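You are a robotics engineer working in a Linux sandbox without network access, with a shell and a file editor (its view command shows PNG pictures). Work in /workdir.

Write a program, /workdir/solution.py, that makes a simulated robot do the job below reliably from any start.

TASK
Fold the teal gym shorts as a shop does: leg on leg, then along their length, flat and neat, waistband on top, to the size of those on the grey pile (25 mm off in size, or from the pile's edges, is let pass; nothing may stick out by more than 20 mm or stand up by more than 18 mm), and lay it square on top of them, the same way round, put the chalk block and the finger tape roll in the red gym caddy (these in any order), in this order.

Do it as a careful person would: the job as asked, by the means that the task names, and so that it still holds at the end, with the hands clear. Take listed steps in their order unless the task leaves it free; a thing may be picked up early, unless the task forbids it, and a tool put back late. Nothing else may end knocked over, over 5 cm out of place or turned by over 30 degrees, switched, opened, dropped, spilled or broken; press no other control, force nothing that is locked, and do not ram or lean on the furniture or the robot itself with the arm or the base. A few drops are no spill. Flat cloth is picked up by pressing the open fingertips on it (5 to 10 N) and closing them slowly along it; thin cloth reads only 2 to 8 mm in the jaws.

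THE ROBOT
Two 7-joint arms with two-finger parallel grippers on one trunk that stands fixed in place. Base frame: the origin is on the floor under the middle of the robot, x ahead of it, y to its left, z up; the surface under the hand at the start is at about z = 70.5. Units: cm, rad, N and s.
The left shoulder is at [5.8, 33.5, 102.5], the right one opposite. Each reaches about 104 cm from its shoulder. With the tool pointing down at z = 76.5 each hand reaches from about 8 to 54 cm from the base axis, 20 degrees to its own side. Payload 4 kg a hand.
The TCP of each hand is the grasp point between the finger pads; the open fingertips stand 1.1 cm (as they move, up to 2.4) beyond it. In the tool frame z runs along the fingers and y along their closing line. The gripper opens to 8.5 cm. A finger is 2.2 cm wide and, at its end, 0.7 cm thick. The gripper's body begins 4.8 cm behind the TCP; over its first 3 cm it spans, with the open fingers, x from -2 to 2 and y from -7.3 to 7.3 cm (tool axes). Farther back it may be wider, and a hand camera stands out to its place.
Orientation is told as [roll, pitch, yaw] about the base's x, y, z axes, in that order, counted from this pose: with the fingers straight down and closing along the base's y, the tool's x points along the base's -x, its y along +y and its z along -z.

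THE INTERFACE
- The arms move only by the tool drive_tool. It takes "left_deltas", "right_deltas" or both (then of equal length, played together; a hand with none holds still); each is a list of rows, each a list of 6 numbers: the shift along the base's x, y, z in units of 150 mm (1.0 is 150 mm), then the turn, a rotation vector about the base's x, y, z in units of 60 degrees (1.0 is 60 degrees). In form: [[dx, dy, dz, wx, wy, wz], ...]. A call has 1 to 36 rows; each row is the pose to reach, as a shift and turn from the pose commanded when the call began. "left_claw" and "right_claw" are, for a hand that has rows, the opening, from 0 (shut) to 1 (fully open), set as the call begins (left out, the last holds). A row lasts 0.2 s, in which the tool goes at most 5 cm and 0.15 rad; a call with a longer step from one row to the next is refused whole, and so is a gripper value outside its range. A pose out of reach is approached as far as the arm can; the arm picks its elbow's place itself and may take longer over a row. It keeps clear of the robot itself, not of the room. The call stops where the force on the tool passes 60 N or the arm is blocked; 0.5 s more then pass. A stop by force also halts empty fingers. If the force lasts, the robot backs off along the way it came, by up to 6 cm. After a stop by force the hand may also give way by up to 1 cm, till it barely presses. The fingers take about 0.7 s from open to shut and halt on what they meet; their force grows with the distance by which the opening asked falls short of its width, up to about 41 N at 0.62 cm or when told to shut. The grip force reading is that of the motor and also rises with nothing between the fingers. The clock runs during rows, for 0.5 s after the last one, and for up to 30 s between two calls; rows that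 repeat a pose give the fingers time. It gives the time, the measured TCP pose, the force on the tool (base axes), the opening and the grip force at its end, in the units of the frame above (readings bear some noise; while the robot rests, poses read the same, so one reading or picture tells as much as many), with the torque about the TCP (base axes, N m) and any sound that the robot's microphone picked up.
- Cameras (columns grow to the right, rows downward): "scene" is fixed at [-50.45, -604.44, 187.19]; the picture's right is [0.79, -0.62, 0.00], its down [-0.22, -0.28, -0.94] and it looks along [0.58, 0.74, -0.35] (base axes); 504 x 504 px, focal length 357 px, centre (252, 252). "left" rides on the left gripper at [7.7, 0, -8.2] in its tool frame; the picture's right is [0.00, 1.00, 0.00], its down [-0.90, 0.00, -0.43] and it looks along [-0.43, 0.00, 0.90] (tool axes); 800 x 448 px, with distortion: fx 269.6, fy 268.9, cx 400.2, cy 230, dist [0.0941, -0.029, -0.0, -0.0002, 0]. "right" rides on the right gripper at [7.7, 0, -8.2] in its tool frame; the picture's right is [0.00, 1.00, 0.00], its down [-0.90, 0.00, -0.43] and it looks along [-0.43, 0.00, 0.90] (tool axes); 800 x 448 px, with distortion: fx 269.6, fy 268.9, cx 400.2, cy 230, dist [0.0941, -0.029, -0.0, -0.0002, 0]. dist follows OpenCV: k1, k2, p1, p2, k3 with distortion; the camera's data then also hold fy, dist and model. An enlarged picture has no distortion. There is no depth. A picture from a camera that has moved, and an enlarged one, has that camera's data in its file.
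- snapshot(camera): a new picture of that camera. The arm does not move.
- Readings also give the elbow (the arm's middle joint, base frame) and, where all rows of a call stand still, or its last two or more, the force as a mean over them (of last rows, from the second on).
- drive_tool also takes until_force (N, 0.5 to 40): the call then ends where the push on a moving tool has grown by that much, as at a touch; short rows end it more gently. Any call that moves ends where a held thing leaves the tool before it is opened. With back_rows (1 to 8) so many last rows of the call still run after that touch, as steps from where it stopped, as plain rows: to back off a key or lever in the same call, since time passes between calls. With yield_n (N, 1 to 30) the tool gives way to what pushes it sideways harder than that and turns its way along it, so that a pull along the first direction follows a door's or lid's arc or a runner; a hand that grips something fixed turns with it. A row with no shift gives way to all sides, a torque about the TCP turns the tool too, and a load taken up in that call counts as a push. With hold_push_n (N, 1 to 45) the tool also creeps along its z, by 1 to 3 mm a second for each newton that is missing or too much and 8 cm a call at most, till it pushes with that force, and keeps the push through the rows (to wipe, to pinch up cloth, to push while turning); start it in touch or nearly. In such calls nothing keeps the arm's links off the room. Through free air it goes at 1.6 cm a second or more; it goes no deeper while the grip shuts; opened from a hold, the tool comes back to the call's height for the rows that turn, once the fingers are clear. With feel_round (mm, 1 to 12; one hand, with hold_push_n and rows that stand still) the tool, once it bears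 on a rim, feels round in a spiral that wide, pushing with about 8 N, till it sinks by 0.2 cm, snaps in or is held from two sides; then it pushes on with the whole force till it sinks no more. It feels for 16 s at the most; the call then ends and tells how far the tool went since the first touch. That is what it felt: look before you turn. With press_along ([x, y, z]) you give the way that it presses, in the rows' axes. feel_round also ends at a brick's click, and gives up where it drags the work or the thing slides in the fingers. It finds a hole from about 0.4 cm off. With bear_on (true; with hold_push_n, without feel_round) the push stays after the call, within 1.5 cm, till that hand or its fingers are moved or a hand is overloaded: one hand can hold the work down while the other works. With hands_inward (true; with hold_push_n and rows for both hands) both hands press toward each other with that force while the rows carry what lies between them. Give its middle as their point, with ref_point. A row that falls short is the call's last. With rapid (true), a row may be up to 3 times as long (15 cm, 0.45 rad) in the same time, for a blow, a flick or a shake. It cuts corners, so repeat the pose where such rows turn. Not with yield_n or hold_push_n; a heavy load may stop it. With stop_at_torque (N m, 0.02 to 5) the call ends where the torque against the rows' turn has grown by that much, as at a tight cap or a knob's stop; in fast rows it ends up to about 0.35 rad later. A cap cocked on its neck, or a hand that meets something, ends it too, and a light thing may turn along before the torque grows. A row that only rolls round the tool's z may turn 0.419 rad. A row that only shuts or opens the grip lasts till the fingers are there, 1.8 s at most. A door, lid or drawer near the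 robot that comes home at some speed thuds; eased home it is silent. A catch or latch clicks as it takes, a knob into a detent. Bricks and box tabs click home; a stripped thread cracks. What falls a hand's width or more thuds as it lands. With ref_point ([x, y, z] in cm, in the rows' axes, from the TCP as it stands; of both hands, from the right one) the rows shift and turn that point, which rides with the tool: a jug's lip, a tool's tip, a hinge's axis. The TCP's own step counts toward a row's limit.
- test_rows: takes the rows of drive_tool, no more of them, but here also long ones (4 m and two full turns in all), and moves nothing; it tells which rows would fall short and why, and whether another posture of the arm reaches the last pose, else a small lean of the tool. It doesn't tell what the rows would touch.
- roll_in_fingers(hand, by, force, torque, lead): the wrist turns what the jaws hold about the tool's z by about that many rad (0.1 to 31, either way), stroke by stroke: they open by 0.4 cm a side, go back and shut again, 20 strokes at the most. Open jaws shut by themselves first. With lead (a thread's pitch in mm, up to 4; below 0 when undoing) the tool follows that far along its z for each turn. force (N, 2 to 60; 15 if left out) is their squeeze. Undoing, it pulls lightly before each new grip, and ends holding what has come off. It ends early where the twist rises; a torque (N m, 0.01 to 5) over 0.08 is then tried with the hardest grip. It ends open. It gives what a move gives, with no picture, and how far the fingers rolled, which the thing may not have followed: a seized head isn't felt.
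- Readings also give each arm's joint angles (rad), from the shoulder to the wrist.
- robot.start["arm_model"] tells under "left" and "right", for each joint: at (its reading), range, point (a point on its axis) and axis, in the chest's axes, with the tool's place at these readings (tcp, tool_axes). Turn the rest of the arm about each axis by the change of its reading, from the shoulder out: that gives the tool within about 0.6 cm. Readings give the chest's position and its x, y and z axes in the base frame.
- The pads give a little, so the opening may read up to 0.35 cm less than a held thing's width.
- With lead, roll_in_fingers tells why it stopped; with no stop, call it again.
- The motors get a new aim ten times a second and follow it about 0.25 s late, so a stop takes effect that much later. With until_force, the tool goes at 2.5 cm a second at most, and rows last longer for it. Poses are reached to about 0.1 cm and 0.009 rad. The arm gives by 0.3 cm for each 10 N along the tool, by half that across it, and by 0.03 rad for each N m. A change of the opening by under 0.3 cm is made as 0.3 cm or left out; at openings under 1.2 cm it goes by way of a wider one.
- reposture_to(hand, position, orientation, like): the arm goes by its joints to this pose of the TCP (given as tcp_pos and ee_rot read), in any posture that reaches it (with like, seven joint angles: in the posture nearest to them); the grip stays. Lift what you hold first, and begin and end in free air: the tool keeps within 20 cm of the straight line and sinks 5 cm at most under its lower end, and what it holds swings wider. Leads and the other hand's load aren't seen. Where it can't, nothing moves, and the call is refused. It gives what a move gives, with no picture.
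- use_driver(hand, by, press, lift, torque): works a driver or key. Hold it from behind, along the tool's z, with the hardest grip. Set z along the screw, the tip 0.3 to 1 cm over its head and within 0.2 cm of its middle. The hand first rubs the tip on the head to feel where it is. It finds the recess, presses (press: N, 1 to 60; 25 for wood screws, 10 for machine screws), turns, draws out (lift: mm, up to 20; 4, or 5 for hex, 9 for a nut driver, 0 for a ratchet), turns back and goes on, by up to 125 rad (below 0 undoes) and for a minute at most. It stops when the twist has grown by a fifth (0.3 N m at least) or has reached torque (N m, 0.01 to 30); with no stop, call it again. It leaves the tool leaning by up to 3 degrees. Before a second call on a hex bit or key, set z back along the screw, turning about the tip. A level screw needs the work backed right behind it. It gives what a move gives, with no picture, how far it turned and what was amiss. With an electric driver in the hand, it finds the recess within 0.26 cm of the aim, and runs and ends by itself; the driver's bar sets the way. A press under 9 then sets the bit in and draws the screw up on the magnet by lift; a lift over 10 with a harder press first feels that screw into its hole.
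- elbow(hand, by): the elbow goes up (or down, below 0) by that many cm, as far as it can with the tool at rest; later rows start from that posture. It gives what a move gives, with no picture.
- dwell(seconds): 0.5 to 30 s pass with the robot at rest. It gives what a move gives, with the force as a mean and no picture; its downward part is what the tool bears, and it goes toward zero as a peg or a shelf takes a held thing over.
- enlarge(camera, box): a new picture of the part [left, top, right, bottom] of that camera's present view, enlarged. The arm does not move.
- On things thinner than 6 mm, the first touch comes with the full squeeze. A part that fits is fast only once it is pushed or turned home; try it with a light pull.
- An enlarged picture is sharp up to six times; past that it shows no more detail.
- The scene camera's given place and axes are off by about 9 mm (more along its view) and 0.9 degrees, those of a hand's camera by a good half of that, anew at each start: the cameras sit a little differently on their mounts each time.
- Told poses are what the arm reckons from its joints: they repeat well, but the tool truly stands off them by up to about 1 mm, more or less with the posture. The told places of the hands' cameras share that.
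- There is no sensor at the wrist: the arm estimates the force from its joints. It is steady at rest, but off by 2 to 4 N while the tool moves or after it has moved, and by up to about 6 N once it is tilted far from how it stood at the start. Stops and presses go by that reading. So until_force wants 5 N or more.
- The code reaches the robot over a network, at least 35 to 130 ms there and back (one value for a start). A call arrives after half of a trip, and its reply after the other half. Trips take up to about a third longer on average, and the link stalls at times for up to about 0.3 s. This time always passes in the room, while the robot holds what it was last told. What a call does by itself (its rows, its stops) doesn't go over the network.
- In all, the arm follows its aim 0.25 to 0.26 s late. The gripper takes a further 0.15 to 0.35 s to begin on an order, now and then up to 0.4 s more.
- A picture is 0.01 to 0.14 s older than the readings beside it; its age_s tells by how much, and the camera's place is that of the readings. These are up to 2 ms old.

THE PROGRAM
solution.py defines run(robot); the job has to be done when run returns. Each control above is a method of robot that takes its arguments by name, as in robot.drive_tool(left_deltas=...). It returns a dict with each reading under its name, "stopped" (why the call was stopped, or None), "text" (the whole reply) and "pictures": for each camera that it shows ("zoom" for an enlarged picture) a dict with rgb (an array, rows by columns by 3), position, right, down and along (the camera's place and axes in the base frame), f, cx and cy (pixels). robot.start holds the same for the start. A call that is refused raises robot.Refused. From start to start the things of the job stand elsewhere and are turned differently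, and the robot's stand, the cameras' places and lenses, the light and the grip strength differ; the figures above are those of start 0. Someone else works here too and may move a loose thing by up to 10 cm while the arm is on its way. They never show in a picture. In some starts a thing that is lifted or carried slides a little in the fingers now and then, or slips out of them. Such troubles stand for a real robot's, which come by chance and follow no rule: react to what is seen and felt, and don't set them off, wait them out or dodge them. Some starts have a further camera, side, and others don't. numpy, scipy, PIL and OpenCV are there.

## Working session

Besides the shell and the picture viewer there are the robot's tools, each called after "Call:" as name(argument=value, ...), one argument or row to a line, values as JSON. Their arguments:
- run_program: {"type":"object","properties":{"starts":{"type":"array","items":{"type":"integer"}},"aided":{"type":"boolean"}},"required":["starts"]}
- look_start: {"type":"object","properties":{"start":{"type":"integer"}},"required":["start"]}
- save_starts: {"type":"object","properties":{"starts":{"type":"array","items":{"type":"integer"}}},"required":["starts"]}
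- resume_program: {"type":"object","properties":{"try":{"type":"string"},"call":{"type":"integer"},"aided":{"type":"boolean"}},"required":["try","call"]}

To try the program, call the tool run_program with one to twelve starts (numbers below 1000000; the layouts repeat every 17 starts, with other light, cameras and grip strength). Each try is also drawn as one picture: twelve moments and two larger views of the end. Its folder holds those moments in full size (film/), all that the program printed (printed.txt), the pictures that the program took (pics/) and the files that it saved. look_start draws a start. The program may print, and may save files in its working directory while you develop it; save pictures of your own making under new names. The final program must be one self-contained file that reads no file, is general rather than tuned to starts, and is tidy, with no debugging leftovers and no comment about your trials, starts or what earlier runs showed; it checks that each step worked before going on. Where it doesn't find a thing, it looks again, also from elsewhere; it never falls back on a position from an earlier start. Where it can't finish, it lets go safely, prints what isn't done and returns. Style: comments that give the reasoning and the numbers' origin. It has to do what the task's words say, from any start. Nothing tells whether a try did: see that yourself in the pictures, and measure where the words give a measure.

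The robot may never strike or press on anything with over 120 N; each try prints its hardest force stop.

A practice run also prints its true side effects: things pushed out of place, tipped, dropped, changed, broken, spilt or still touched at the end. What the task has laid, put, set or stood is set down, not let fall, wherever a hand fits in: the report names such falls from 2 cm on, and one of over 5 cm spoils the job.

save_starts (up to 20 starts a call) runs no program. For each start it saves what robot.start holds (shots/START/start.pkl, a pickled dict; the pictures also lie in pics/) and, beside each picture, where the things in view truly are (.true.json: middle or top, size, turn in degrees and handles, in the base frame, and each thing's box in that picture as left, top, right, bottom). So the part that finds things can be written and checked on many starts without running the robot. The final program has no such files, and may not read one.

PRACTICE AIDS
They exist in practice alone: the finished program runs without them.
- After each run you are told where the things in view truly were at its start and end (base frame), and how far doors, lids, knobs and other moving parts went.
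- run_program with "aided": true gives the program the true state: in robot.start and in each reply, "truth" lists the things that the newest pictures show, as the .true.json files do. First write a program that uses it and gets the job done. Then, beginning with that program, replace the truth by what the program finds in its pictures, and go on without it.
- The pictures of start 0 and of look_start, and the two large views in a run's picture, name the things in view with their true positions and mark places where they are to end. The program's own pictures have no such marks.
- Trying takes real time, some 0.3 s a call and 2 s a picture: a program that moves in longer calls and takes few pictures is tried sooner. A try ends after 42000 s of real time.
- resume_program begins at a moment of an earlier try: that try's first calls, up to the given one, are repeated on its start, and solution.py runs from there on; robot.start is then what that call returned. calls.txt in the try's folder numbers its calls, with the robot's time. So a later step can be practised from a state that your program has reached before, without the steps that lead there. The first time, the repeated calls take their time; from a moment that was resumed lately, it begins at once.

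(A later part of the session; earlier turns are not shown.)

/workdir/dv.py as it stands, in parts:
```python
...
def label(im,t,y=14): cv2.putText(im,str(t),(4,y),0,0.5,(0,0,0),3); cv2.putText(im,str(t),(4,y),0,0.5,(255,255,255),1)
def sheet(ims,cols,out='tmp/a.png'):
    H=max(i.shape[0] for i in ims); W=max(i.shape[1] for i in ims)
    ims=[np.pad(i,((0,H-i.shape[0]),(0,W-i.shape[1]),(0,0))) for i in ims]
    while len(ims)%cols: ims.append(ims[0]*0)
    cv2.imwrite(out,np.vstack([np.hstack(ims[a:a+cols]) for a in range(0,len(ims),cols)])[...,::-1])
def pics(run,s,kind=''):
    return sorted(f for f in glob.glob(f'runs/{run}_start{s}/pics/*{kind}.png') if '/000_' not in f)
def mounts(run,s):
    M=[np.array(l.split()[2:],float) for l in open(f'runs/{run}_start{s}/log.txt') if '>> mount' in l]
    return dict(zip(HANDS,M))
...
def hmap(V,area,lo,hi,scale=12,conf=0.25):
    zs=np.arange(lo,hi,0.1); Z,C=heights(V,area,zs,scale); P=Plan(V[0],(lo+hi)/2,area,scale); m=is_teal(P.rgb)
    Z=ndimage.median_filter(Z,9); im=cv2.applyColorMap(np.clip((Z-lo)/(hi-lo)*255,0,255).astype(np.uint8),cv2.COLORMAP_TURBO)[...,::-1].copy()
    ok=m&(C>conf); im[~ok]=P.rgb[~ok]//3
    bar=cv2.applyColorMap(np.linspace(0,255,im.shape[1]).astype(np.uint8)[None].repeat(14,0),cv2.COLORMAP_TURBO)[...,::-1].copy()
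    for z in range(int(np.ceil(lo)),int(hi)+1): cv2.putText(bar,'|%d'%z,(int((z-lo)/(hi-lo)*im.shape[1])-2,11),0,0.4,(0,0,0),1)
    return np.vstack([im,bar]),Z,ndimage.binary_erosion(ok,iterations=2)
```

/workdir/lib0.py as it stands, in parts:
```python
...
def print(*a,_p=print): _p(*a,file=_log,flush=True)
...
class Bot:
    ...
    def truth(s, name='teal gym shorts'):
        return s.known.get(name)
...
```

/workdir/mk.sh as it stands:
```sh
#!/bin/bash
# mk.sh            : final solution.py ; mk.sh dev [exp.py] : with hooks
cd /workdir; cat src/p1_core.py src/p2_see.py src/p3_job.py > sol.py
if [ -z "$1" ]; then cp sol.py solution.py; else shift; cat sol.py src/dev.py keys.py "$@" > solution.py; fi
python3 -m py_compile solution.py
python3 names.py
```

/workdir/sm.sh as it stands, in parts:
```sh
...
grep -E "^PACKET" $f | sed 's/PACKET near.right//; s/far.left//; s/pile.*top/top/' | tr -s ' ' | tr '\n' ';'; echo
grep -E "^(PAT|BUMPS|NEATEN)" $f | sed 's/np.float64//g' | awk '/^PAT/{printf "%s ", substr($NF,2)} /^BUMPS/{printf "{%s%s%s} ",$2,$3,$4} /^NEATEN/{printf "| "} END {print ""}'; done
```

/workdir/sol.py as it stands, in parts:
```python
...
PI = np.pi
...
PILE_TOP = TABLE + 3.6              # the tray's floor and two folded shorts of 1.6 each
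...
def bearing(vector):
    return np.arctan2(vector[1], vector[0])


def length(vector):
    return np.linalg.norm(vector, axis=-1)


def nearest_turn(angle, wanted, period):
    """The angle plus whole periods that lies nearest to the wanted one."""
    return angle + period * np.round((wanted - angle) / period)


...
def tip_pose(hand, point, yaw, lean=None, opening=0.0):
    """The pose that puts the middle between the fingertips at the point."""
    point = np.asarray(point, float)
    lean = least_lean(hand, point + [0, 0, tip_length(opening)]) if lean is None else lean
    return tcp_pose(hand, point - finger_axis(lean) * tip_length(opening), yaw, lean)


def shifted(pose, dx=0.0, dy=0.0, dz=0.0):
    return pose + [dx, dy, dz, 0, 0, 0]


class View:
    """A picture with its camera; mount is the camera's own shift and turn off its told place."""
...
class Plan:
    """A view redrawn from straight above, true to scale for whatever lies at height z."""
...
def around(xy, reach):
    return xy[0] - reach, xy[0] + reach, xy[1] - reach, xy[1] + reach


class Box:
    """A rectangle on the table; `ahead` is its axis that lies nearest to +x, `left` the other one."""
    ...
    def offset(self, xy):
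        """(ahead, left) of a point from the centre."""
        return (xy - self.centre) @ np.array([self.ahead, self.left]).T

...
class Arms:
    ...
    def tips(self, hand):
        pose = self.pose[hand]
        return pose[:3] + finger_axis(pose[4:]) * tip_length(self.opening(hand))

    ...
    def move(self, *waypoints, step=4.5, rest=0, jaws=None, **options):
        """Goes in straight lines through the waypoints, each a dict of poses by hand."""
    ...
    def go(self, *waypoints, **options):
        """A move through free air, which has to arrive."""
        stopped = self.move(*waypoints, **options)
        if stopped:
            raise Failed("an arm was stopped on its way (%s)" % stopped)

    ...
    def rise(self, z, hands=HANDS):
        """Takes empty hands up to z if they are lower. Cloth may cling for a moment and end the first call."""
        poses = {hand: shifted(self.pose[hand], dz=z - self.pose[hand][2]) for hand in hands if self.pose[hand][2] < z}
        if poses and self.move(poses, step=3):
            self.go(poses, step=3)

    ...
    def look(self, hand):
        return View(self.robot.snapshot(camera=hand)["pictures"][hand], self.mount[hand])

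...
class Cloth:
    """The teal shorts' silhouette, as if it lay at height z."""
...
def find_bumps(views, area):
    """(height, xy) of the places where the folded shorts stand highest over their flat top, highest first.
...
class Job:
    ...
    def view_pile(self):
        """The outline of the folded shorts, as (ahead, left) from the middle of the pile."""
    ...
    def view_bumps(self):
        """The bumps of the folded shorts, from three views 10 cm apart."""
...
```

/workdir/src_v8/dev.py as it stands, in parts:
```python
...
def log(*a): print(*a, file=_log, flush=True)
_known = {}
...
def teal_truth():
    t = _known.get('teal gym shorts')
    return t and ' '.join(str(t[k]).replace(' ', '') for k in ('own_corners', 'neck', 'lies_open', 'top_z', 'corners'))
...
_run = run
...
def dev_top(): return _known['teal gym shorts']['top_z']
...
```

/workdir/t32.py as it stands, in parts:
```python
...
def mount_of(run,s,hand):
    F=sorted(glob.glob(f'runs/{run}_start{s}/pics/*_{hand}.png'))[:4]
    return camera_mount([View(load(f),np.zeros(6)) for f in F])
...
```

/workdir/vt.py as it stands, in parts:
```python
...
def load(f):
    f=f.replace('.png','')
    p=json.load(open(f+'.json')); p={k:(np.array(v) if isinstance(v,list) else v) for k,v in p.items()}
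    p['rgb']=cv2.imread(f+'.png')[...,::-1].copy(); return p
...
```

```bash
cd /workdir; for d in runs/031_start124 runs/032_start140; do echo $d; grep "PAT\|BUMPS\|PACKET" $d/log.txt | sed 's/np.float64//g' | cut -c1-170 | tail -22; done; for d in runs/02[0-9]_start* runs/03[0-2]_start*; do [ -f $d/log.txt ] && echo -n "$(basename $d):$(grep -c BUMPS $d/log.txt)/$(ls $d/pics | grep -c 'zoom.png') "; done
```

```text
runs/031_start124
PACKET near/right [-14.2  -15.33] far/left [14.24 14.81] size [28.44 30.14] pile [27.4 30.4] top 77.9
PAT [ 2.2 -1.4] 3.14 2.2 12 z 75.2 77.4
PAT [ 2.2 -2.3] 1.57 2.2 12 z 75.3 77.1
PAT [ 2.2 -1.2] 3.14 1.2 12 z 75.3 77.2
PAT [ 2.2 -1.4] 1.57 1.2 12 z 75.3 77.1
PAT [ 2.2 -1.2] 1.57 0 12 z 75.2 77.1
PAT [ 1.5 -0.8] 3.14 2.2 12 z 75.2 77.1
PAT [ 3. -1.] 3.14 2.2 12 z 75.3 77.2
PAT [ 2.2 -1.2] 3.14 0 12 z 75.2 77.2
PACKET near/right [-14.16 -15.34] far/left [14.31 14.81] size [28.47 30.15] pile [27.4 30.4] top 77.2
runs/032_start140
PACKET near/right [-14.38 -15.63] far/left [13.88 15.25] size [28.25 30.88] pile [27.4 30.4] top 77.6
PAT [ 2.2 -1.4] 3.14 2.2 12 z 75.2 77.1
PAT [ 2.2 -2.3] 1.57 2.2 12 z 75.1 77.0
PAT [ 2.2 -1.2] 3.14 1.2 12 z 75.2 76.9
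PAT [ 2.2 -1.4] 1.57 1.2 12 z 75.2 77.0
PAT [ 2.2 -1.2] 1.57 0 12 z 75.1 76.9
PAT [ 1.5 -0.8] 3.14 2.2 12 z 75.2 76.8
PAT [ 3. -1.] 3.14 2.2 12 z 75.2 76.8
PAT [ 2.2 -1.2] 3.14 0 12 z 75.2 76.8
PACKET near/right [-14.38 -15.63] far/left [13.88 15.12] size [28.25 30.75] pile [27.4 30.4] top 76.8
020_start29:0/2 020_start31:0/2 020_start32:0/2 020_start33:0/2 020_start34:0/2 020_start35:0/2 020_start36:0/2 020_start37:0/2 020_start38:0/2 020_start39:0/2 020_start40:0/2 020_start41:0/2 025_start106:2/6 025_start109:3/9 025_start111:2/6 025_start131:5/15 025_start132:4/12 025_start135:3/9 025_start142:2/6 025_start146:3/9 025_start149:3/9 025_start172:2/6 025_start174:2/6 025_start177:2/6 026_start102:2/6 026_start103:1/3 026_start105:1/3 026_start106:4/12 026_start108:1/3 026_start109:2/6 026_start111:1/3 026_start113:2/6 026_start116:1/3 026_start174:1/3 027_start105:2/6 028_start103:2/6 029_start104:1/3 029_start107:4/12 029_start110:4/12 029_start112:2/6 029_start114:4/12 029_start115:3/9 029_start117:1/3 029_start118:3/9 029_start119:3/9 029_start123:2/6 029_start126:1/3 029_start130:1/3 030_start120:1/3 030_start121:1/3 030_start122:4/12 030_start124:2/6 030_start125:2/6 030_start127:1/3 030_start128:4/12 030_start129:4/12 030_start133:4/12 030_start136:3/9 030_start140:4/12 030_start143:1/3 031_start124:0/0 032_start140:0/0 
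```

View /workdir/tmp/b.png

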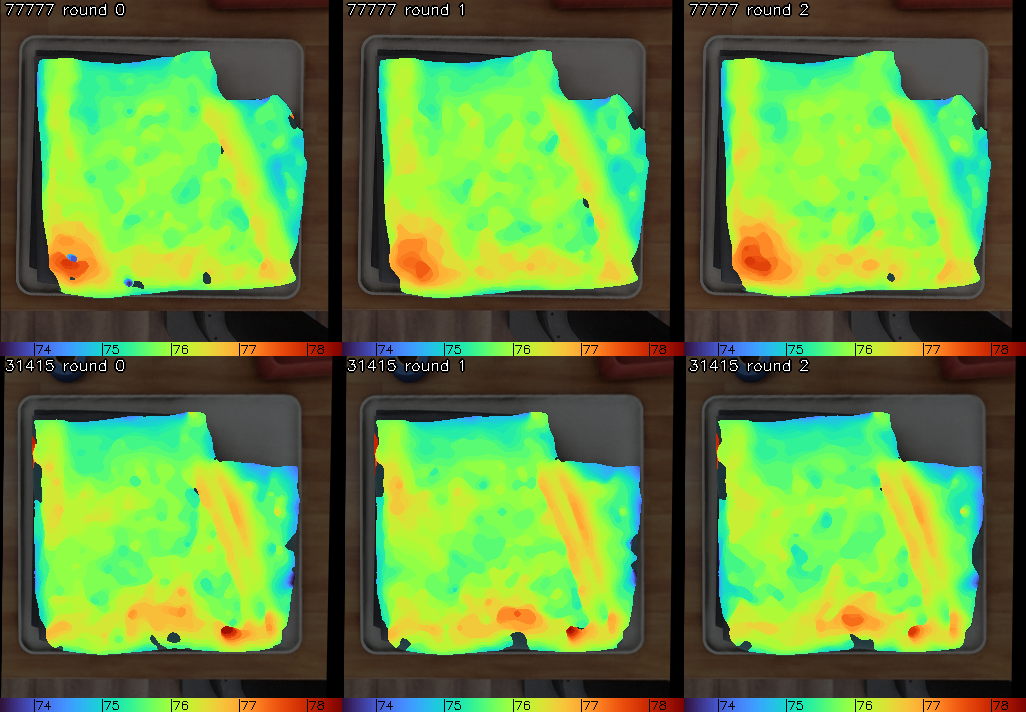

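```bash
cd /workdir; for f in x9.py x10.py x11.py x12.tpl; do echo "## $f"; cat $f | cut -c1-220; done; for d in runs/021* runs/022* runs/023* runs/024* runs/027* runs/028*; do echo $d; grep -i "^PAT\|^WIPE\|^TOP\|^STROKE" $d/log.txt | cut -c1-90 | head -24; done; grep -n "mount" runs/030_start143/log.txt; cat ed.py
```

```text
## x9.py

def dev_main(robot):
    job=Job(robot); arms=job.arms
    job.survey()
    for far in (False,True):
        job.lift_by_corner(far)
        try: job.await_corner()
        except Failed as e: log('FAIL',e)
        v=arms.look('right'); arms.look_closer('right',v,around(arms.tips('right')[:2]+[3,8],14),97); arms.look('left')
        if not far: job.set_down(); job.view_lane()
    job.take_second_corner(); job.lay_open()
    sp=Spread(job.view_lane()); sp.is_open()
    if sp.shows_waist():
        job.take_waist(sp); job.lay_open()
        sp=Spread(job.view_lane()); sp.is_open()
## x10.py

FAULT={142:'b',172:'b',146:'b'}
def once(owner,name,alt):
    inner=getattr(owner,name); st=[0]
    def outer(*a,**k):
        if not st[0]:
            st[0]=1; return alt(inner,st,*a,**k)
        return inner(*a,**k)
    setattr(owner,name,outer)
_pat=Job.pat
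def _pat2(job,xy,turn):
    _pat(job,xy,turn)
    if _known: job.arms.look('left'); log('PAT',np.round(job.pile.offset(xy),1),dev_top())
Job.pat=_pat2
_vb=Job.view_bumps
def _vb2(job):
    b=_vb(job); log('BUMPS',[(round(h,1),np.round(job.pile.offset(xy)).tolist()) for h,xy in b],'top',_known and dev_top()); return b
Job.view_bumps=_vb2
_neaten=Job.neaten
def _neaten2(job):
    r=_neaten(job); log('NEATEN',r)
    o=job.view_pile(); near,(far,left)=o[:,0].min(),o.max(0)
    for a,i,t in ((far-3,15.7,PI),(far-7.5,17,PI),(far-3,13,PI),(far-3,20,PI),(near+12,22,PI+.3),(near+6,26,PI+.3),(near+12,27.5,PI),(near+2.7,17,PI/2),(near+2.7,7,PI/2),(near+12,2.8,PI),(far-9,2.8,PI)):
        job.pat(job.pile.at(a,left-i),t)
    job.view_bumps(); job.view_pile()
    return r
Job.neaten=_neaten2
def dev_main(robot):
    I=which(robot); F=FAULT.get(I) if np.linalg.norm(np.array(KEYS[I])-robot.start['left_tcp_pos'])<0.05 else None
    log('VAR',I,F)
    def fail(*a,**k): raise Failed('injected')
    if F=='a': once(Job,'take_second_corner',fail)
    if F=='b': once(Halved,'is_neat',lambda inner,st,h:False)
    if F=='c': once(Spread,'is_open',lambda inner,st,h:False)
    if F=='e': once(Job,'draw_out',fail)
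    if F=='d':
        def drop(inner,st,job,slot):
            job.arms.go({'left':shifted(job.arms.pose['left'],dy=-2)}); job.arms.set_jaws({'left':5.6}); job.arms.set_jaws({'left':0}); return inner(job,slot)
        once(Job,'put',drop)
    if F in ('f','g'):
        def lose(inner,st,job,hands):
            who=sys._getframe(2).f_code.co_name; up=sys._getframe(3).f_code.co_name
            if (F=='f' and who=='fold_onto_pile') or (F=='g' and who=='draw_taut' and sys._getframe(4).f_code.co_name=='leg_on_leg'):
                job.arms.set_jaws({'left':3}); job.arms.set_jaws({'left':0}); log('LOST')
            else: st[0]=0
            return inner(job,hands)
        once(Job,'check_hold',lose)
    _run(robot)
## x11.py

MOUNTS={105: (48.379999999999995, [-0.6172, -0.2718, 0.1791, 0.0041, -0.0007, -0.0096], [37.73, 48.08], -0.03490658503988659), 103: (35.099999999999994, [-0.0246, 0.0621, -1.1198, 0.0006, -0.0095, -0.0054], [37.4, 34.8],
def dev_main(robot):
    job=Job(robot); arms=job.arms
    y=robot.start['left_tcp_pos'][1]
    K=min(MOUNTS,key=lambda k:abs(MOUNTS[k][0]-y)); _,m,c,turn=MOUNTS[K]; log('VAR',K)
    arms.mount['left']=np.array(m); job.pile=Box(np.array([[1,1],[-1,-1]])*1.,turn); job.pile.centre=np.array(c); job.pile.size=np.array([27.4,30.4]); job.lane=c[1]-47
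    def pat(xy,turn,opening,force):
        down = tip_pose("left", [*xy, PILE_TOP -0.1], job.pile.turn + turn + PI / 2, None, opening)
        arms.go({"left": shifted(down, dz=6.5)}, {"left": shifted(down, dz=4)}, jaws={"left": opening})
        arms.move({"left": down}, step=0.5, until_force=force); z=arms.tips('left')[2]
        arms.rise(down[2] + 6.5, ["left"]); arms.look('left'); log('PAT',np.round(job.pile.offset(xy),1),'%.2f'%turn,opening,force,'z %.1f'%z,dev_top())
    o=job.view_pile(); B=Box(o)
    def at(a,i): return job.pile.at(*B.at(a-B.size[0]/2,B.size[1]/2-i))
    for force in (12,22):
        for a,i,t in ((2.5,2.5,PI*.75),(2.5,5.5,PI/2),(5.5,2.5,PI),(8,23.3,PI+.3),(12,22,PI+.3),(3,26,PI/2)):
            pat(at(a,i),t,1.3,force)
        b=job.view_bumps(); log('BUMPS',[(round(h,1),np.round(job.pile.offset(xy)).tolist()) for h,xy in b])
    job.view_pile()
## x12.tpl

MOUNTS=__M__
def dev_main(robot):
    job=Job(robot); arms=job.arms
    y=robot.start['left_tcp_pos'][1]
    K=min(MOUNTS,key=lambda k:abs(MOUNTS[k][0]-y)); _,m,c,turn=MOUNTS[K]; log('VAR',K)
    arms.mount['left']=np.array(m); job.pile=Box(np.array([[1,1],[-1,-1]])*1.,turn); job.pile.centre=np.array(c); job.pile.size=np.array([27.4,30.4]); job.lane=c[1]-47
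    def pat(xy,turn,opening,force):
        down = tip_pose("left", [*xy, PILE_TOP +0.1], job.pile.turn + turn + PI / 2, None, opening)
        arms.go({"left": shifted(down, dz=6.5)}, {"left": shifted(down, dz=4)}, jaws={"left": opening})
        arms.move({"left": down}, step=0.5, until_force=force); z=arms.tips('left')[2]
        arms.rise(down[2] + 6.5, ["left"]); arms.look('left'); log('PAT',np.round(job.pile.offset(xy)-C,1),'%.2f'%turn,opening,force,'z %.1f'%z,dev_top())
    o=job.view_pile(); C=o[np.argmax(o@[-1,1])]; log('CORNER',C)
    for a,i,t,w in ((2.2,1.4,PI,2.2),(2.2,2.3,PI/2,2.2),(2.2,1.2,PI,1.2),(2.2,1.4,PI/2,1.2),(2.2,1.2,PI/2,0),(1.5,0.8,PI,2.2),(3,1,PI,2.2),(2.2,1.2,PI,0)):
        pat(job.pile.at(C[0]+a,C[1]-i),t,w,12)
    job.view_pile()
runs/021*
runs/022*
runs/023*
runs/024*
runs/027_start105
PAT [-11.7  10.4] 2.36 1.3 12 z 75.1 77.6
PAT [-11.6   7.4] 1.57 1.3 12 z 75.3 77.1
PAT [-8.7 10.6] 3.14 1.3 12 z 75.1 77.3
PAT [ -5.2 -10.1] 3.44 1.3 12 z 75.1 77.3
PAT [-1.3 -8.6] 3.44 1.3 12 z 75.0 77.3
PAT [-10.1 -13. ] 1.57 1.3 12 z 75.3 77.2
PAT [-11.7  10.4] 2.36 1.3 22 z 74.9 77.3
PAT [-11.6   7.4] 1.57 1.3 22 z 75.2 77.1
PAT [-8.7 10.6] 3.14 1.3 22 z 74.8 77.2
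PAT [ -5.2 -10.1] 3.44 1.3 22 z 74.9 77.2
PAT [-1.3 -8.6] 3.44 1.3 22 z 75.0 77.2
PAT [-10.1 -13. ] 1.57 1.3 22 z 75.2 77.2
runs/028_start103
PAT [-11.7  12. ] 2.36 1.3 12 z 75.1 77.5
PAT [-11.6   9. ] 1.57 1.3 12 z 75.5 77.5
PAT [-8.7 12.1] 3.14 1.3 12 z 74.9 77.5
PAT [-5.7 -8.7] 3.44 1.3 12 z 75.1 77.5
PAT [-1.7 -7.3] 3.44 1.3 12 z 75.1 77.5
PAT [-10.6 -11.5] 1.57 1.3 12 z 75.1 77.1
PAT [-11.7  12. ] 2.36 1.3 22 z 75.1 77.2
PAT [-11.6   9. ] 1.57 1.3 22 z 75.3 77.2
PAT [-8.7 12.1] 3.14 1.3 22 z 74.7 77.1
PAT [-5.7 -8.7] 3.44 1.3 22 z 75.0 77.1
PAT [-1.7 -7.3] 3.44 1.3 22 z 75.0 77.1
PAT [-10.6 -11.5] 1.57 1.3 22 z 75.1 77.1
11:  >> mount -0.0316 0.1250 -0.2043 0.0005 0.0022 -0.0094
12:  >> mount 0.2204 -0.2620 0.1713 0.0024 0.0031 0.0039
def sub(f,a,b,n=1):
    s=open(f).read(); assert s.count(a)>=1,(f,a); open(f,'w').write(s.replace(a,b) if n==0 else s.replace(a,b,n))
c,s,j='src/p1_core.py','src/p2_see.py','src/p3_job.py'grep: runs/021*/log.txt: No such file or directory
grep: runs/022*/log.txt: No such file or directory
grep: runs/023*/log.txt: No such file or directory
grep: runs/024*/log.txt: No such file or directory
```

```bash
cd /workdir; cat > t35.py <<'E'
"""which bump estimator follows the true top best"""
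from t32 import *
cv2.setNumThreads(1)
def items():
    out=[]
    for d in sorted(glob.glob('runs/02[569]_start*')+glob.glob('runs/030_start*')):
        run,s=d.split('/')[1][:3],d.split('start')[1]
        tops=[l.split()[-1] for l in open(d+'/log.txt') if l.startswith('BUMPS')]
        Z=[f for f in pics(run,s) if 'zoom' in f]
        for r,t in enumerate(tops):
            try: out.append((run,s,Z[3*r:3*r+3],float(t),mounts(run,s)['left']))
            except ValueError: pass
    for run,s,t in (('034','77777',77.5),('034','5003',77.2),('034','900001',77.1),('034','31415',77.6),('033','211',77.0)):
        out.append((run,s,[f for f in pics(run,s) if 'zoom' in f][-3:],t,mount_of(run,s,'left')))
    return out
def one(a):
    run,s,F,top,M=a; V=[View(load(f),M) for f in F][::-1]
    p=np.array(truth(int(s))['folded gym shorts']['centre'][:2]); area=around(p,18)
    levels=PILE_TOP+np.arange(0,6,0.2); R={}
    G=[[np.log(Plan(v,z,area,scale=8).rgb.astype(np.float32).sum(-1)+30) for v in V] for z in levels]
    cloth=Cloth(V[0],PILE_TOP+1.5,area,scale=8); B=lambda a,k:cv2.GaussianBlur(a,(0,0),k)
    for band in ((2,6,6),(1,4,3),(1.3,4,6)):
        def weave(g): d=B(g,band[0])-B(g,band[1]); return d/np.sqrt(B(d*d,band[2])+1e-7)
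        raw=[sum(x*y for x,y in itertools.combinations([weave(g) for g in gs],2))/3 for gs in G]
        for win in (4,6,10):
            A=np.array([B(r,win) for r in raw]); H=cv2.medianBlur(A.argmax(0).astype(np.uint8),9)*0.2+levels[0]; C=A.max(0)
            for er in (6,9,12):
                ins=ndimage.binary_erosion(cloth.mask,iterations=er)
                for conf in (0,0.35,0.5):
                    ok=ins&(C>conf)
                    if ok.sum()<3000: ok=ins
                    med=np.median(H[ok]); h=np.sort(H[ok])[::-1]-med
                    for n in (20,60,150,400): R[band,win,er,conf,n]=h[n//2:n*3//2].mean()
    R['old']=find_bumps(V,area)[0][0]
    return run,s,top,R
if __name__=='__main__':
    pickle.dump(Pool(2).map(one,items(),1),open('tmp/est.pkl','wb')); print('done')
E
nohup python3 t35.py > tmp/t35.out 2>&1 &
python3 - <<'E'
from t32 import *
M={}
for run,s in (('034','77777'),('034','5003'),('034','900001'),('034','31415'),('033','211')):
    t=truth(int(s)); c=t['red gym caddy']; c=c.get('centre',c.get('top'))
    M[int(s)]=(np.round(mount_of(run,s,'left'),4).tolist(),t['folded gym shorts']['centre'][:2],float(np.radians(t['folded gym shorts']['yaw']+90)),c[:2])
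open('x13m.py','w').write('''
MOUNTS=%r
def dev_job(robot):
    job=Job(robot); arms=job.arms; arms.look('left'); c=np.array(_known['teal gym shorts']['centre'][:2])
    K=min(MOUNTS,key=lambda k:length(np.array(MOUNTS[k][1])+[-1.2,1.3]-c)); m,c,turn,_=MOUNTS[K]; log('VAR',K,dev_top())
    arms.mount['left']=np.array(m); job.pile=Box(np.array([[1,1],[-1,-1]])*1.,turn); job.pile.centre=np.array(c); job.pile.size=np.array([27.4,30.4]); job.lane=c[1]-47
    return K,job
'''%M)
E
cat > x13.py <<'E'

def dev_main(robot):
    if robot.start['clock']<1: return _run(robot)
    K,job=dev_job(robot); arms=job.arms; pile=job.pile
    def pat(xy,turn,opening,force=12):
        down = tip_pose("left", [*xy, PILE_TOP +0.1], pile.turn + turn + PI / 2, None, opening)
        arms.go({"left": shifted(down, dz=6.5)}, {"left": shifted(down, dz=4)}, jaws={"left": opening})
        arms.move({"left": down}, step=0.5, until_force=force); z=arms.tips('left')[2]
        arms.rise(down[2] + 6.5, ["left"]); arms.look('left'); log('PAT',np.round(pile.offset(xy),1),'%.2f'%turn,opening,force,'z %.1f'%z,dev_top())
    def stroke(a,b,opening,z):
        turn=bearing(b-a)+PI/2; yaw=nearest_turn(turn+PI/2,1.25*PI,PI)
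        A,B=(tip_pose('left',[*q,z],yaw,None,opening) for q in (a,b))
        arms.go({'left':shifted(A,dz=6)},{'left':shifted(A,dz=3)},jaws={'left':opening})
        arms.move({'left':A},step=0.5,until_force=8); arms.move({'left':B},step=0.6)
        arms.rise(B[2]+6.5,['left']); arms.look('left'); log('PAT stroke',np.round(pile.offset(a),1),np.round(pile.offset(b),1),z,dev_top(),teal_truth())
    def bumps():
        b=job.view_bumps(); log('BUMPS',[(round(float(h),1),np.round(pile.offset(xy),1).tolist()) for h,xy in b],dev_top()); return b
    job.view_pile()
    if K==31415:
        q=pile.centre+[-12.3,-6.6]
        pat(q,PI/2,0); pat(q,PI,0); pat(q+[-0.8,0],PI/2,0); pat(q+[0,1],PI,0); pat(q+[0,-1],PI,0)
        q=pile.centre+[-10.3,0.5]
        pat(q,PI/2,2.2); pat(q+[-1.5,0],PI/2,2.2); pat(q+[-1.5,0],PI/2,0)
    else:
        q=pile.centre+[-9.8,11.2]
        pat(q,PI/2,0); pat(q,PI,0); pat(q+[1.5,0],PI/2,1.3); pat(q+[0,-1.5],PI,1.3); pat(q,PI*.75,1.3); pat(q,PI*1.25,1.3)
        stroke(q+[4,-4],q+[-1.5,1.5],1.3,PILE_TOP+1.6)
        stroke(q+[0,-4],q+[0,2],1.3,PILE_TOP+1.4)
        stroke(q+[-1,0.5],q+[5,0.5],1.3,PILE_TOP+1.4)
    bumps(); job.view_pile()
E
./mk.sh dev x13m.py x13.py
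```

```text
(no output)
```

Call:
resume_program(
  try="034_start31415",
  call=208,
  aided=true,
)

```text
start 31415: the program ran to its end; ended at 403 s after 49 calls; force stops 0; side effects: none; picture: runs/040_start31415/film.png
truly, at the start (base frame, cm): teal gym shorts middle [50.5, -7.3, 74.0], its own corners (two of the hem, then the upper outer ends) [[55.4, -8.4, 70.6], [54.9, 3.4, 70.6], [43.8, 4.6, 71.0], [41.5, -10.2, 70.7]], the middle of its top edge [48.4, 0.4, 70.6], 18% lying open; chalk block middle [67.6, 41.3, 72.0], turned -112.0 degrees; red gym caddy top [67.0, 20.7, 70.9], turned -85.0 degrees; finger tape roll middle [63.2, 52.5, 71.7], turned -94.0 degrees; gym caddy middle [67.0, 20.7, 72.7], turned -85.0 degrees; folded gym shorts middle [42.5, 40.3, 73.3], turned -88.0 degrees; linen tray middle [42.9, 40.9, 71.1], turned -90.0 degrees; folded gym shorts middle [41.7, 40.1, 71.7], turned -91.0 degrees
truly, at the end (base frame, cm): teal gym shorts middle [40.8, 41.8, 75.1], its own corners (two of the hem, then the upper outer ends) [[44.9, 29.2, 74.3], [49.6, 25.3, 74.0], [55.5, 37.2, 74.8], [54.0, 39.0, 75.7]], the middle of its top edge [54.6, 56.0, 74.7], 30% lying open; chalk block middle [67.0, 16.4, 72.4], turned -85.0 degrees; red gym caddy top [67.0, 20.7, 70.9], turned -85.0 degrees; finger tape roll middle [66.4, 24.0, 72.1], turned -154.0 degrees; folded gym shorts middle [42.6, 40.3, 73.3], turned -89.0 degrees; folded gym shorts middle [41.8, 40.1, 71.7], turned -91.0 degrees; linen tray middle [42.9, 40.9, 71.1], turned -90.0 degrees
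```

```bash
cd /workdir; grep "^VAR\|^PAT\|^BUMPS\|^PACKET\|Error\|^real" runs/040_start31415/log.txt | cut -c1-200; cat tmp/t35.out; ls -la tmp/est.pkl
```

```text
VAR 31415 77.6
PACKET near/right [-14.4  -14.74] far/left [12.93 15.61] size [27.33 30.35] pile [27.4 30.4] top 77.6
PAT [-12.5  -6.2] 1.57 0 12 z 75.1 77.6
PAT [-12.5  -6.2] 3.14 0 12 z 74.8 77.5
PAT [-13.3  -6.1] 1.57 0 12 z 74.9 77.6
PAT [-12.5  -5.2] 3.14 0 12 z 74.8 77.6
PAT [-12.6  -7.2] 3.14 0 12 z 74.8 77.4
PAT [-10.3   0.9] 1.57 2.2 12 z 75.3 77.4
PAT [-11.8   0.9] 1.57 2.2 12 z 75.2 77.4
PAT [-11.8   0.9] 1.57 0 12 z 75.1 77.4
BUMPS [(0.8, [2.8, -6.1]), (0.8, [-0.3, -7.5]), (0.6, [5.3, 12.8]), (0.6, [-4.2, -8.1])] 77.4
PACKET near/right [-14.45 -14.76] far/left [12.93 15.52] size [27.38 30.28] pile [27.4 30.4] top 77.4
real 1022
done
-rw-r--r-- 1 agent agent 1482215 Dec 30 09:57 tmp/est.pkl
```

```bash
cd /workdir; python3 - <<'E'
import pickle,numpy as np
from scipy.stats import spearmanr
D=pickle.load(open('tmp/est.pkl','rb')); T=np.array([d[2] for d in D]); print(len(D),np.percentile(T,[10,50,90]),(T>=77.5).sum())
rows=[]
for k in D[0][3]:
    E=np.array([d[3][k] for d in D]); hi=T>=77.5; lo=T<=77.2
    auc=np.mean((E[hi][:,None]>E[lo][None])+0.5*(E[hi][:,None]==E[lo][None]))
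    rows.append((auc,spearmanr(E,T)[0],np.mean(T-75.9-E),np.std(T-75.9-E),k))
rows.sort(key=lambda r:-r[0])
for r in rows[:14]+[r for r in rows if r[-1]=='old']: print('auc %.2f rho %.2f bias %.2f sd %.2f'%r[:4],r[4])
k=rows[0][-1]
for d in D[-5:]: print(d[:3],round(d[3][k],2),d[3]['old'])
E
cat > t36.py <<'E'
from t32 import *
import sys
out=[]
for a in sys.argv[1:]:
    run,s,base=a.split(':'); p=np.array(truth(int(s))['folded gym shorts']['centre'][:2]); M=mount_of(base,s,'left')
    Z=[f for f in pics(run,s) if 'zoom' in f][-3:]; V=[View(load(f),M) for f in Z][::-1]
    hm,_,_=hmap(V,around(p,19),73.5,78.5,scale=14,conf=0.2); label(hm,a); out+=[Plan(V[0],76,around(p,19),14).rgb.copy(),hm]
sheet(out,2,'tmp/b.png')
E
python3 t36.py 034:31415:034 040:31415:034
```

```text
114 [76.9  77.2  77.57] 27
auc 0.77 rho 0.55 bias 0.22 sd 0.24 ((1, 4, 3), 6, 12, 0.5, 20)
auc 0.76 rho 0.54 bias 0.20 sd 0.24 ((1, 4, 3), 6, 9, 0.5, 20)
auc 0.75 rho 0.55 bias 0.33 sd 0.22 ((1, 4, 3), 6, 12, 0.5, 150)
auc 0.75 rho 0.52 bias 0.43 sd 0.24 ((1, 4, 3), 10, 12, 0.5, 20)
auc 0.75 rho 0.55 bias 0.32 sd 0.23 ((1, 4, 3), 6, 9, 0.5, 150)
auc 0.75 rho 0.54 bias 0.26 sd 0.23 ((1, 4, 3), 6, 12, 0.5, 60)
auc 0.75 rho 0.53 bias 0.18 sd 0.23 ((1, 4, 3), 6, 6, 0.5, 20)
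auc 0.74 rho 0.53 bias 0.25 sd 0.23 ((1, 4, 3), 6, 9, 0.5, 60)
auc 0.74 rho 0.48 bias 0.41 sd 0.24 ((1, 4, 3), 10, 9, 0.5, 20)
auc 0.74 rho 0.54 bias 0.30 sd 0.22 ((1, 4, 3), 6, 6, 0.5, 150)
auc 0.73 rho 0.51 bias 0.39 sd 0.23 ((1, 4, 3), 10, 9, 0.35, 20)
auc 0.72 rho 0.52 bias 0.23 sd 0.23 ((1, 4, 3), 6, 6, 0.5, 60)
auc 0.72 rho 0.50 bias 0.39 sd 0.23 ((1, 4, 3), 10, 12, 0.35, 20)
auc 0.72 rho 0.45 bias 0.40 sd 0.25 ((1, 4, 3), 10, 6, 0.5, 20)
auc 0.55 rho 0.13 bias 0.29 sd 0.35 old
('034', '77777', 77.5) 1.6 1.4000000000000057
('034', '5003', 77.2) 1.2 1.0
('034', '900001', 77.1) 1.0 0.5999999999999943
('034', '31415', 77.6) 1.34 1.0
('033', '211', 77.0) 1.0 0.7999999999999972
```

View /workdir/tmp/b.png

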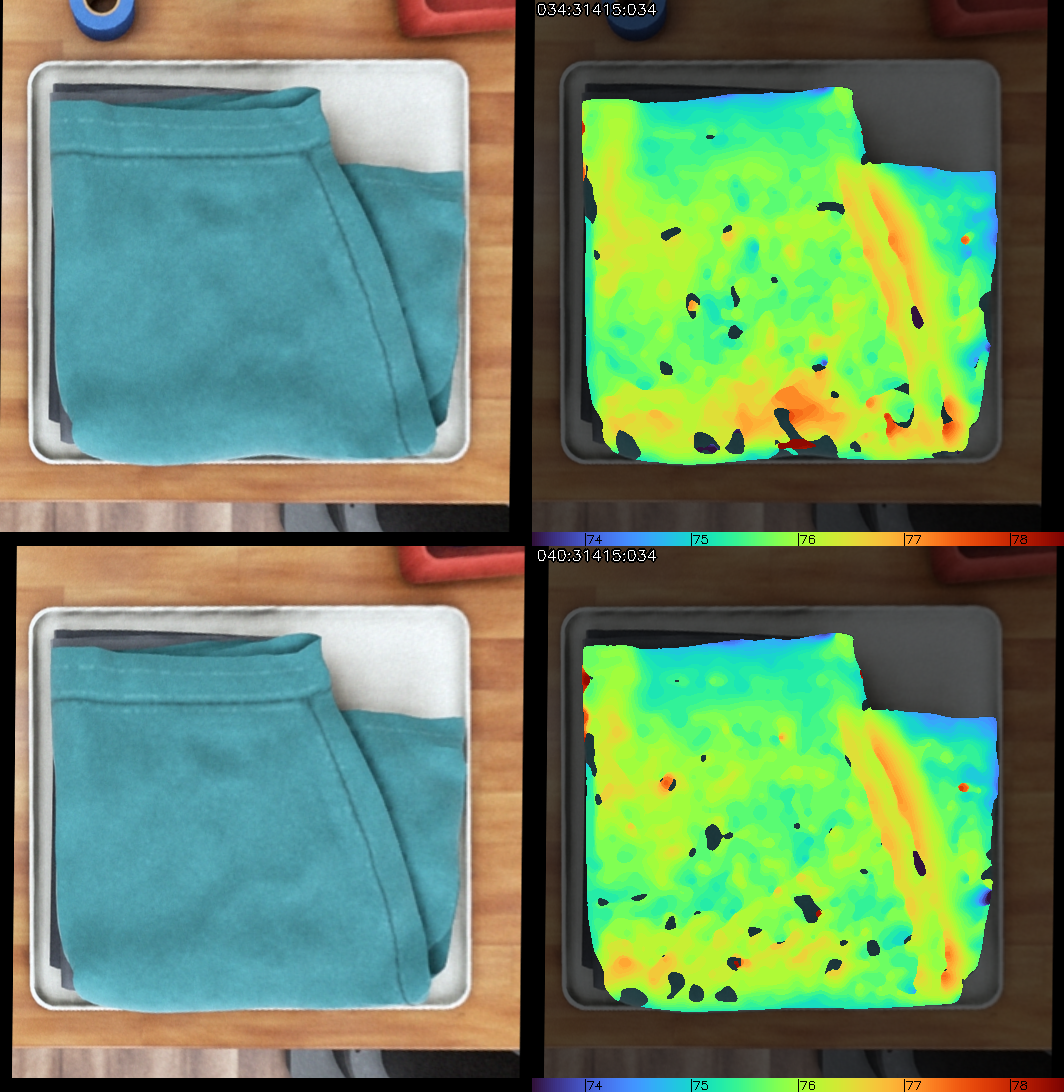

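Call:
resume_program(
  try="034_start77777",
  call=218,
  aided=true,
)

```text
start 77777: the program ran to its end; ended at 451 s after 56 calls; force stops 0; side effects: none; picture: runs/041_start77777/film.png
truly, at the start (base frame, cm): teal gym shorts middle [50.5, -12.3, 74.0], its own corners (two of the hem, then the upper outer ends) [[55.4, -13.4, 70.6], [54.9, -1.6, 70.6], [43.8, -0.4, 71.0], [41.5, -15.2, 70.7]], the middle of its top edge [48.4, -4.6, 70.6], 18% lying open; chalk block middle [68.6, 36.6, 72.0], turned -72.0 degrees; red gym caddy top [66.7, 22.4, 70.9], turned -89.0 degrees; finger tape roll middle [67.3, 45.8, 71.7], turned -69.0 degrees; folded gym shorts middle [41.0, 36.4, 73.3], turned -90.0 degrees; folded gym shorts middle [40.2, 36.3, 71.7], turned -92.0 degrees; linen tray middle [41.4, 37.0, 71.1], turned -91.0 degrees; coffee mill crank middle [59.0, -63.7, 90.3], turned to 0.0 degrees (shut 0.0, open 360.0)
truly, at the end (base frame, cm): teal gym shorts middle [38.0, 39.8, 75.1], its own corners (two of the hem, then the upper outer ends) [[43.0, 23.0, 74.3], [47.0, 24.3, 75.6], [51.8, 34.0, 75.0], [49.7, 38.6, 76.2]], the middle of its top edge [51.4, 53.3, 73.9], 31% lying open; chalk block middle [66.6, 18.3, 72.4], turned -89.0 degrees; red gym caddy top [66.7, 22.4, 70.9], turned -89.0 degrees; finger tape roll middle [66.6, 25.8, 72.1], turned -68.0 degrees; folded gym shorts middle [41.1, 36.5, 73.3], turned -90.0 degrees; folded gym shorts middle [40.2, 36.3, 71.7], turned -92.0 degrees; linen tray middle [41.4, 37.0, 71.1], turned -91.0 degrees
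truly, parts that move: coffee mill crank turns from 0 (shut) to 360 (open) degrees: 0 at the start, 0 to 0 on the way, 0 at the end; coffee mill drawer slides from 0 (shut) to 75 (open) mm: 0 at the start, 0 to 0 on the way, 0 at the end
```

```bash
cd /workdir; cp final_033.py solution.py; grep "^VAR\|^PAT\|^BUMPS\|^PACKET\|Error\|^real" runs/041_start77777/log.txt | cut -c1-230; grep -n "def find_bumps" -A32 src/p2_see.py; grep -n "def pat" -A52 src/p3_job.py | head -5
```

```text
VAR 77777 77.5
PACKET near/right [-14.12 -15.37] far/left [13.62 15.  ] size [27.75 30.38] pile [27.4 30.4] top 77.5
PAT [-9.8 11.2] 1.57 0 12 z 75.3 77.5
PAT [-9.8 11.2] 3.14 0 12 z 75.3 77.5
PAT [-8.3 11.2] 1.57 1.3 12 z 75.2 77.5
PAT [-9.8  9.7] 3.14 1.3 12 z 75.4 77.4
PAT [-9.8 11.2] 2.36 1.3 12 z 75.3 77.2
PAT [-9.8 11.2] 3.93 1.3 12 z 75.3 77.2
PAT stroke [-5.8  7.2] [-11.3  12.7] 75.69999999999999 78.9 [[45.5,22.4,74.3],[49.4,23.9,75.0],[52.9,33.9,75.0],[49.8,38.2,76.3]] [50.6,53.1,74.8] 0.31 78.9 [[50.6,53.1,74.8],[26.5,50.0,75.2],[27.6,24.5,76.7],[49.2,23.5,73.7]]
PAT stroke [-9.8  7.2] [-9.8 13.2] 75.5 78.7 [[43.0,22.9,74.3],[47.0,24.3,75.6],[51.8,34.0,75.1],[49.1,39.2,76.2]] [51.3,53.3,74.1] 0.31 78.7 [[27.0,52.4,74.4],[26.0,27.2,75.9],[46.9,23.7,74.3],[51.1,53.7,74.9]]
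PAT stroke [-10.8  11.7] [-4.8 11.7] 75.5 78.5 [[43.0,23.0,74.3],[47.0,24.3,75.6],[51.8,34.0,75.0],[49.7,38.6,76.2]] [51.4,53.3,73.9] 0.31 78.5 [[27.3,52.5,75.1],[25.5,27.5,76.8],[46.9,23.7,74.3],[51.1,53.7,74.6]]
BUMPS [(1.4, [7.9, 0.0]), (1.2, [-6.4, 14.3]), (1.2, [-4.7, 11.4]), (1.2, [-12.4, 10.8])] 78.5
PACKET near/right [-16.38 -14.5 ] far/left [10.88 17.5 ] size [27.25 32.  ] pile [27.4 30.4] top 78.5
real 892
259:def find_bumps(views, area):
260-    """(height, xy) of the places where the folded shorts stand highest over their flat top, highest first.
261-
262-    Redrawn at the right height, all views show a spot's weave in the same place; so the height of each
263-    spot is the one at which they agree best.
264-    """
265-    def weave(view, z):
266-        grey = np.log(Plan(view, z, area, scale=8).rgb.astype(np.float32).sum(-1) + 30)
267-        detail = cv2.GaussianBlur(grey, (0, 0), 2) - cv2.GaussianBlur(grey, (0, 0), 6)
268-        return detail / np.sqrt(cv2.GaussianBlur(detail ** 2, (0, 0), 6) + 1e-7)
269-
270-    levels = PILE_TOP + np.arange(0, 6, 0.2)
271-    agreement = []
272-    for z in levels:
273-        pairs = itertools.combinations([weave(view, z) for view in views], 2)
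274-        agreement.append(cv2.GaussianBlur(sum(one * other for one, other in pairs), (0, 0), 10))
275-    height = ndimage.median_filter(levels[np.argmax(agreement, axis=0)], 9)
276-    # At the outline the views see past the edge differently, so its last 1.5 cm are left out.
277-    cloth = Cloth(views[0], PILE_TOP + 1.5, area, scale=8)
278-    inside = ndimage.binary_erosion(cloth.mask, iterations=12)
279-    height, places = height[inside] - np.median(height[inside]), cloth.plan.xy[inside]
280-    bumps = []
281-    while len(bumps) < 4 and len(height):
282-        peak = places[np.argmax(height)]
283-        near = length(places - peak) < 4
284-        top = np.percentile(height[near], 90)
285-        bumps.append((top, places[near & (height >= top)].mean(0)))
286-        height, places = height[~near], places[~near]
287-    return sorted(bumps, key=lambda bump: -bump[0])
393:    def pat(self, xy, turn):
394-        """Presses the folded shorts flat at one place, the fingertips side by side along the turn."""
395-        arms, opening = self.arms, 2.2
396-        # Eight layers pressed together are 0.6 cm thick, and the arm gives 0.4 cm under 12 N.
397-        down = tip_pose("left", [*xy, PILE_TOP + 0.1], self.pile.turn + turn + PI / 2, None, opening)
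```

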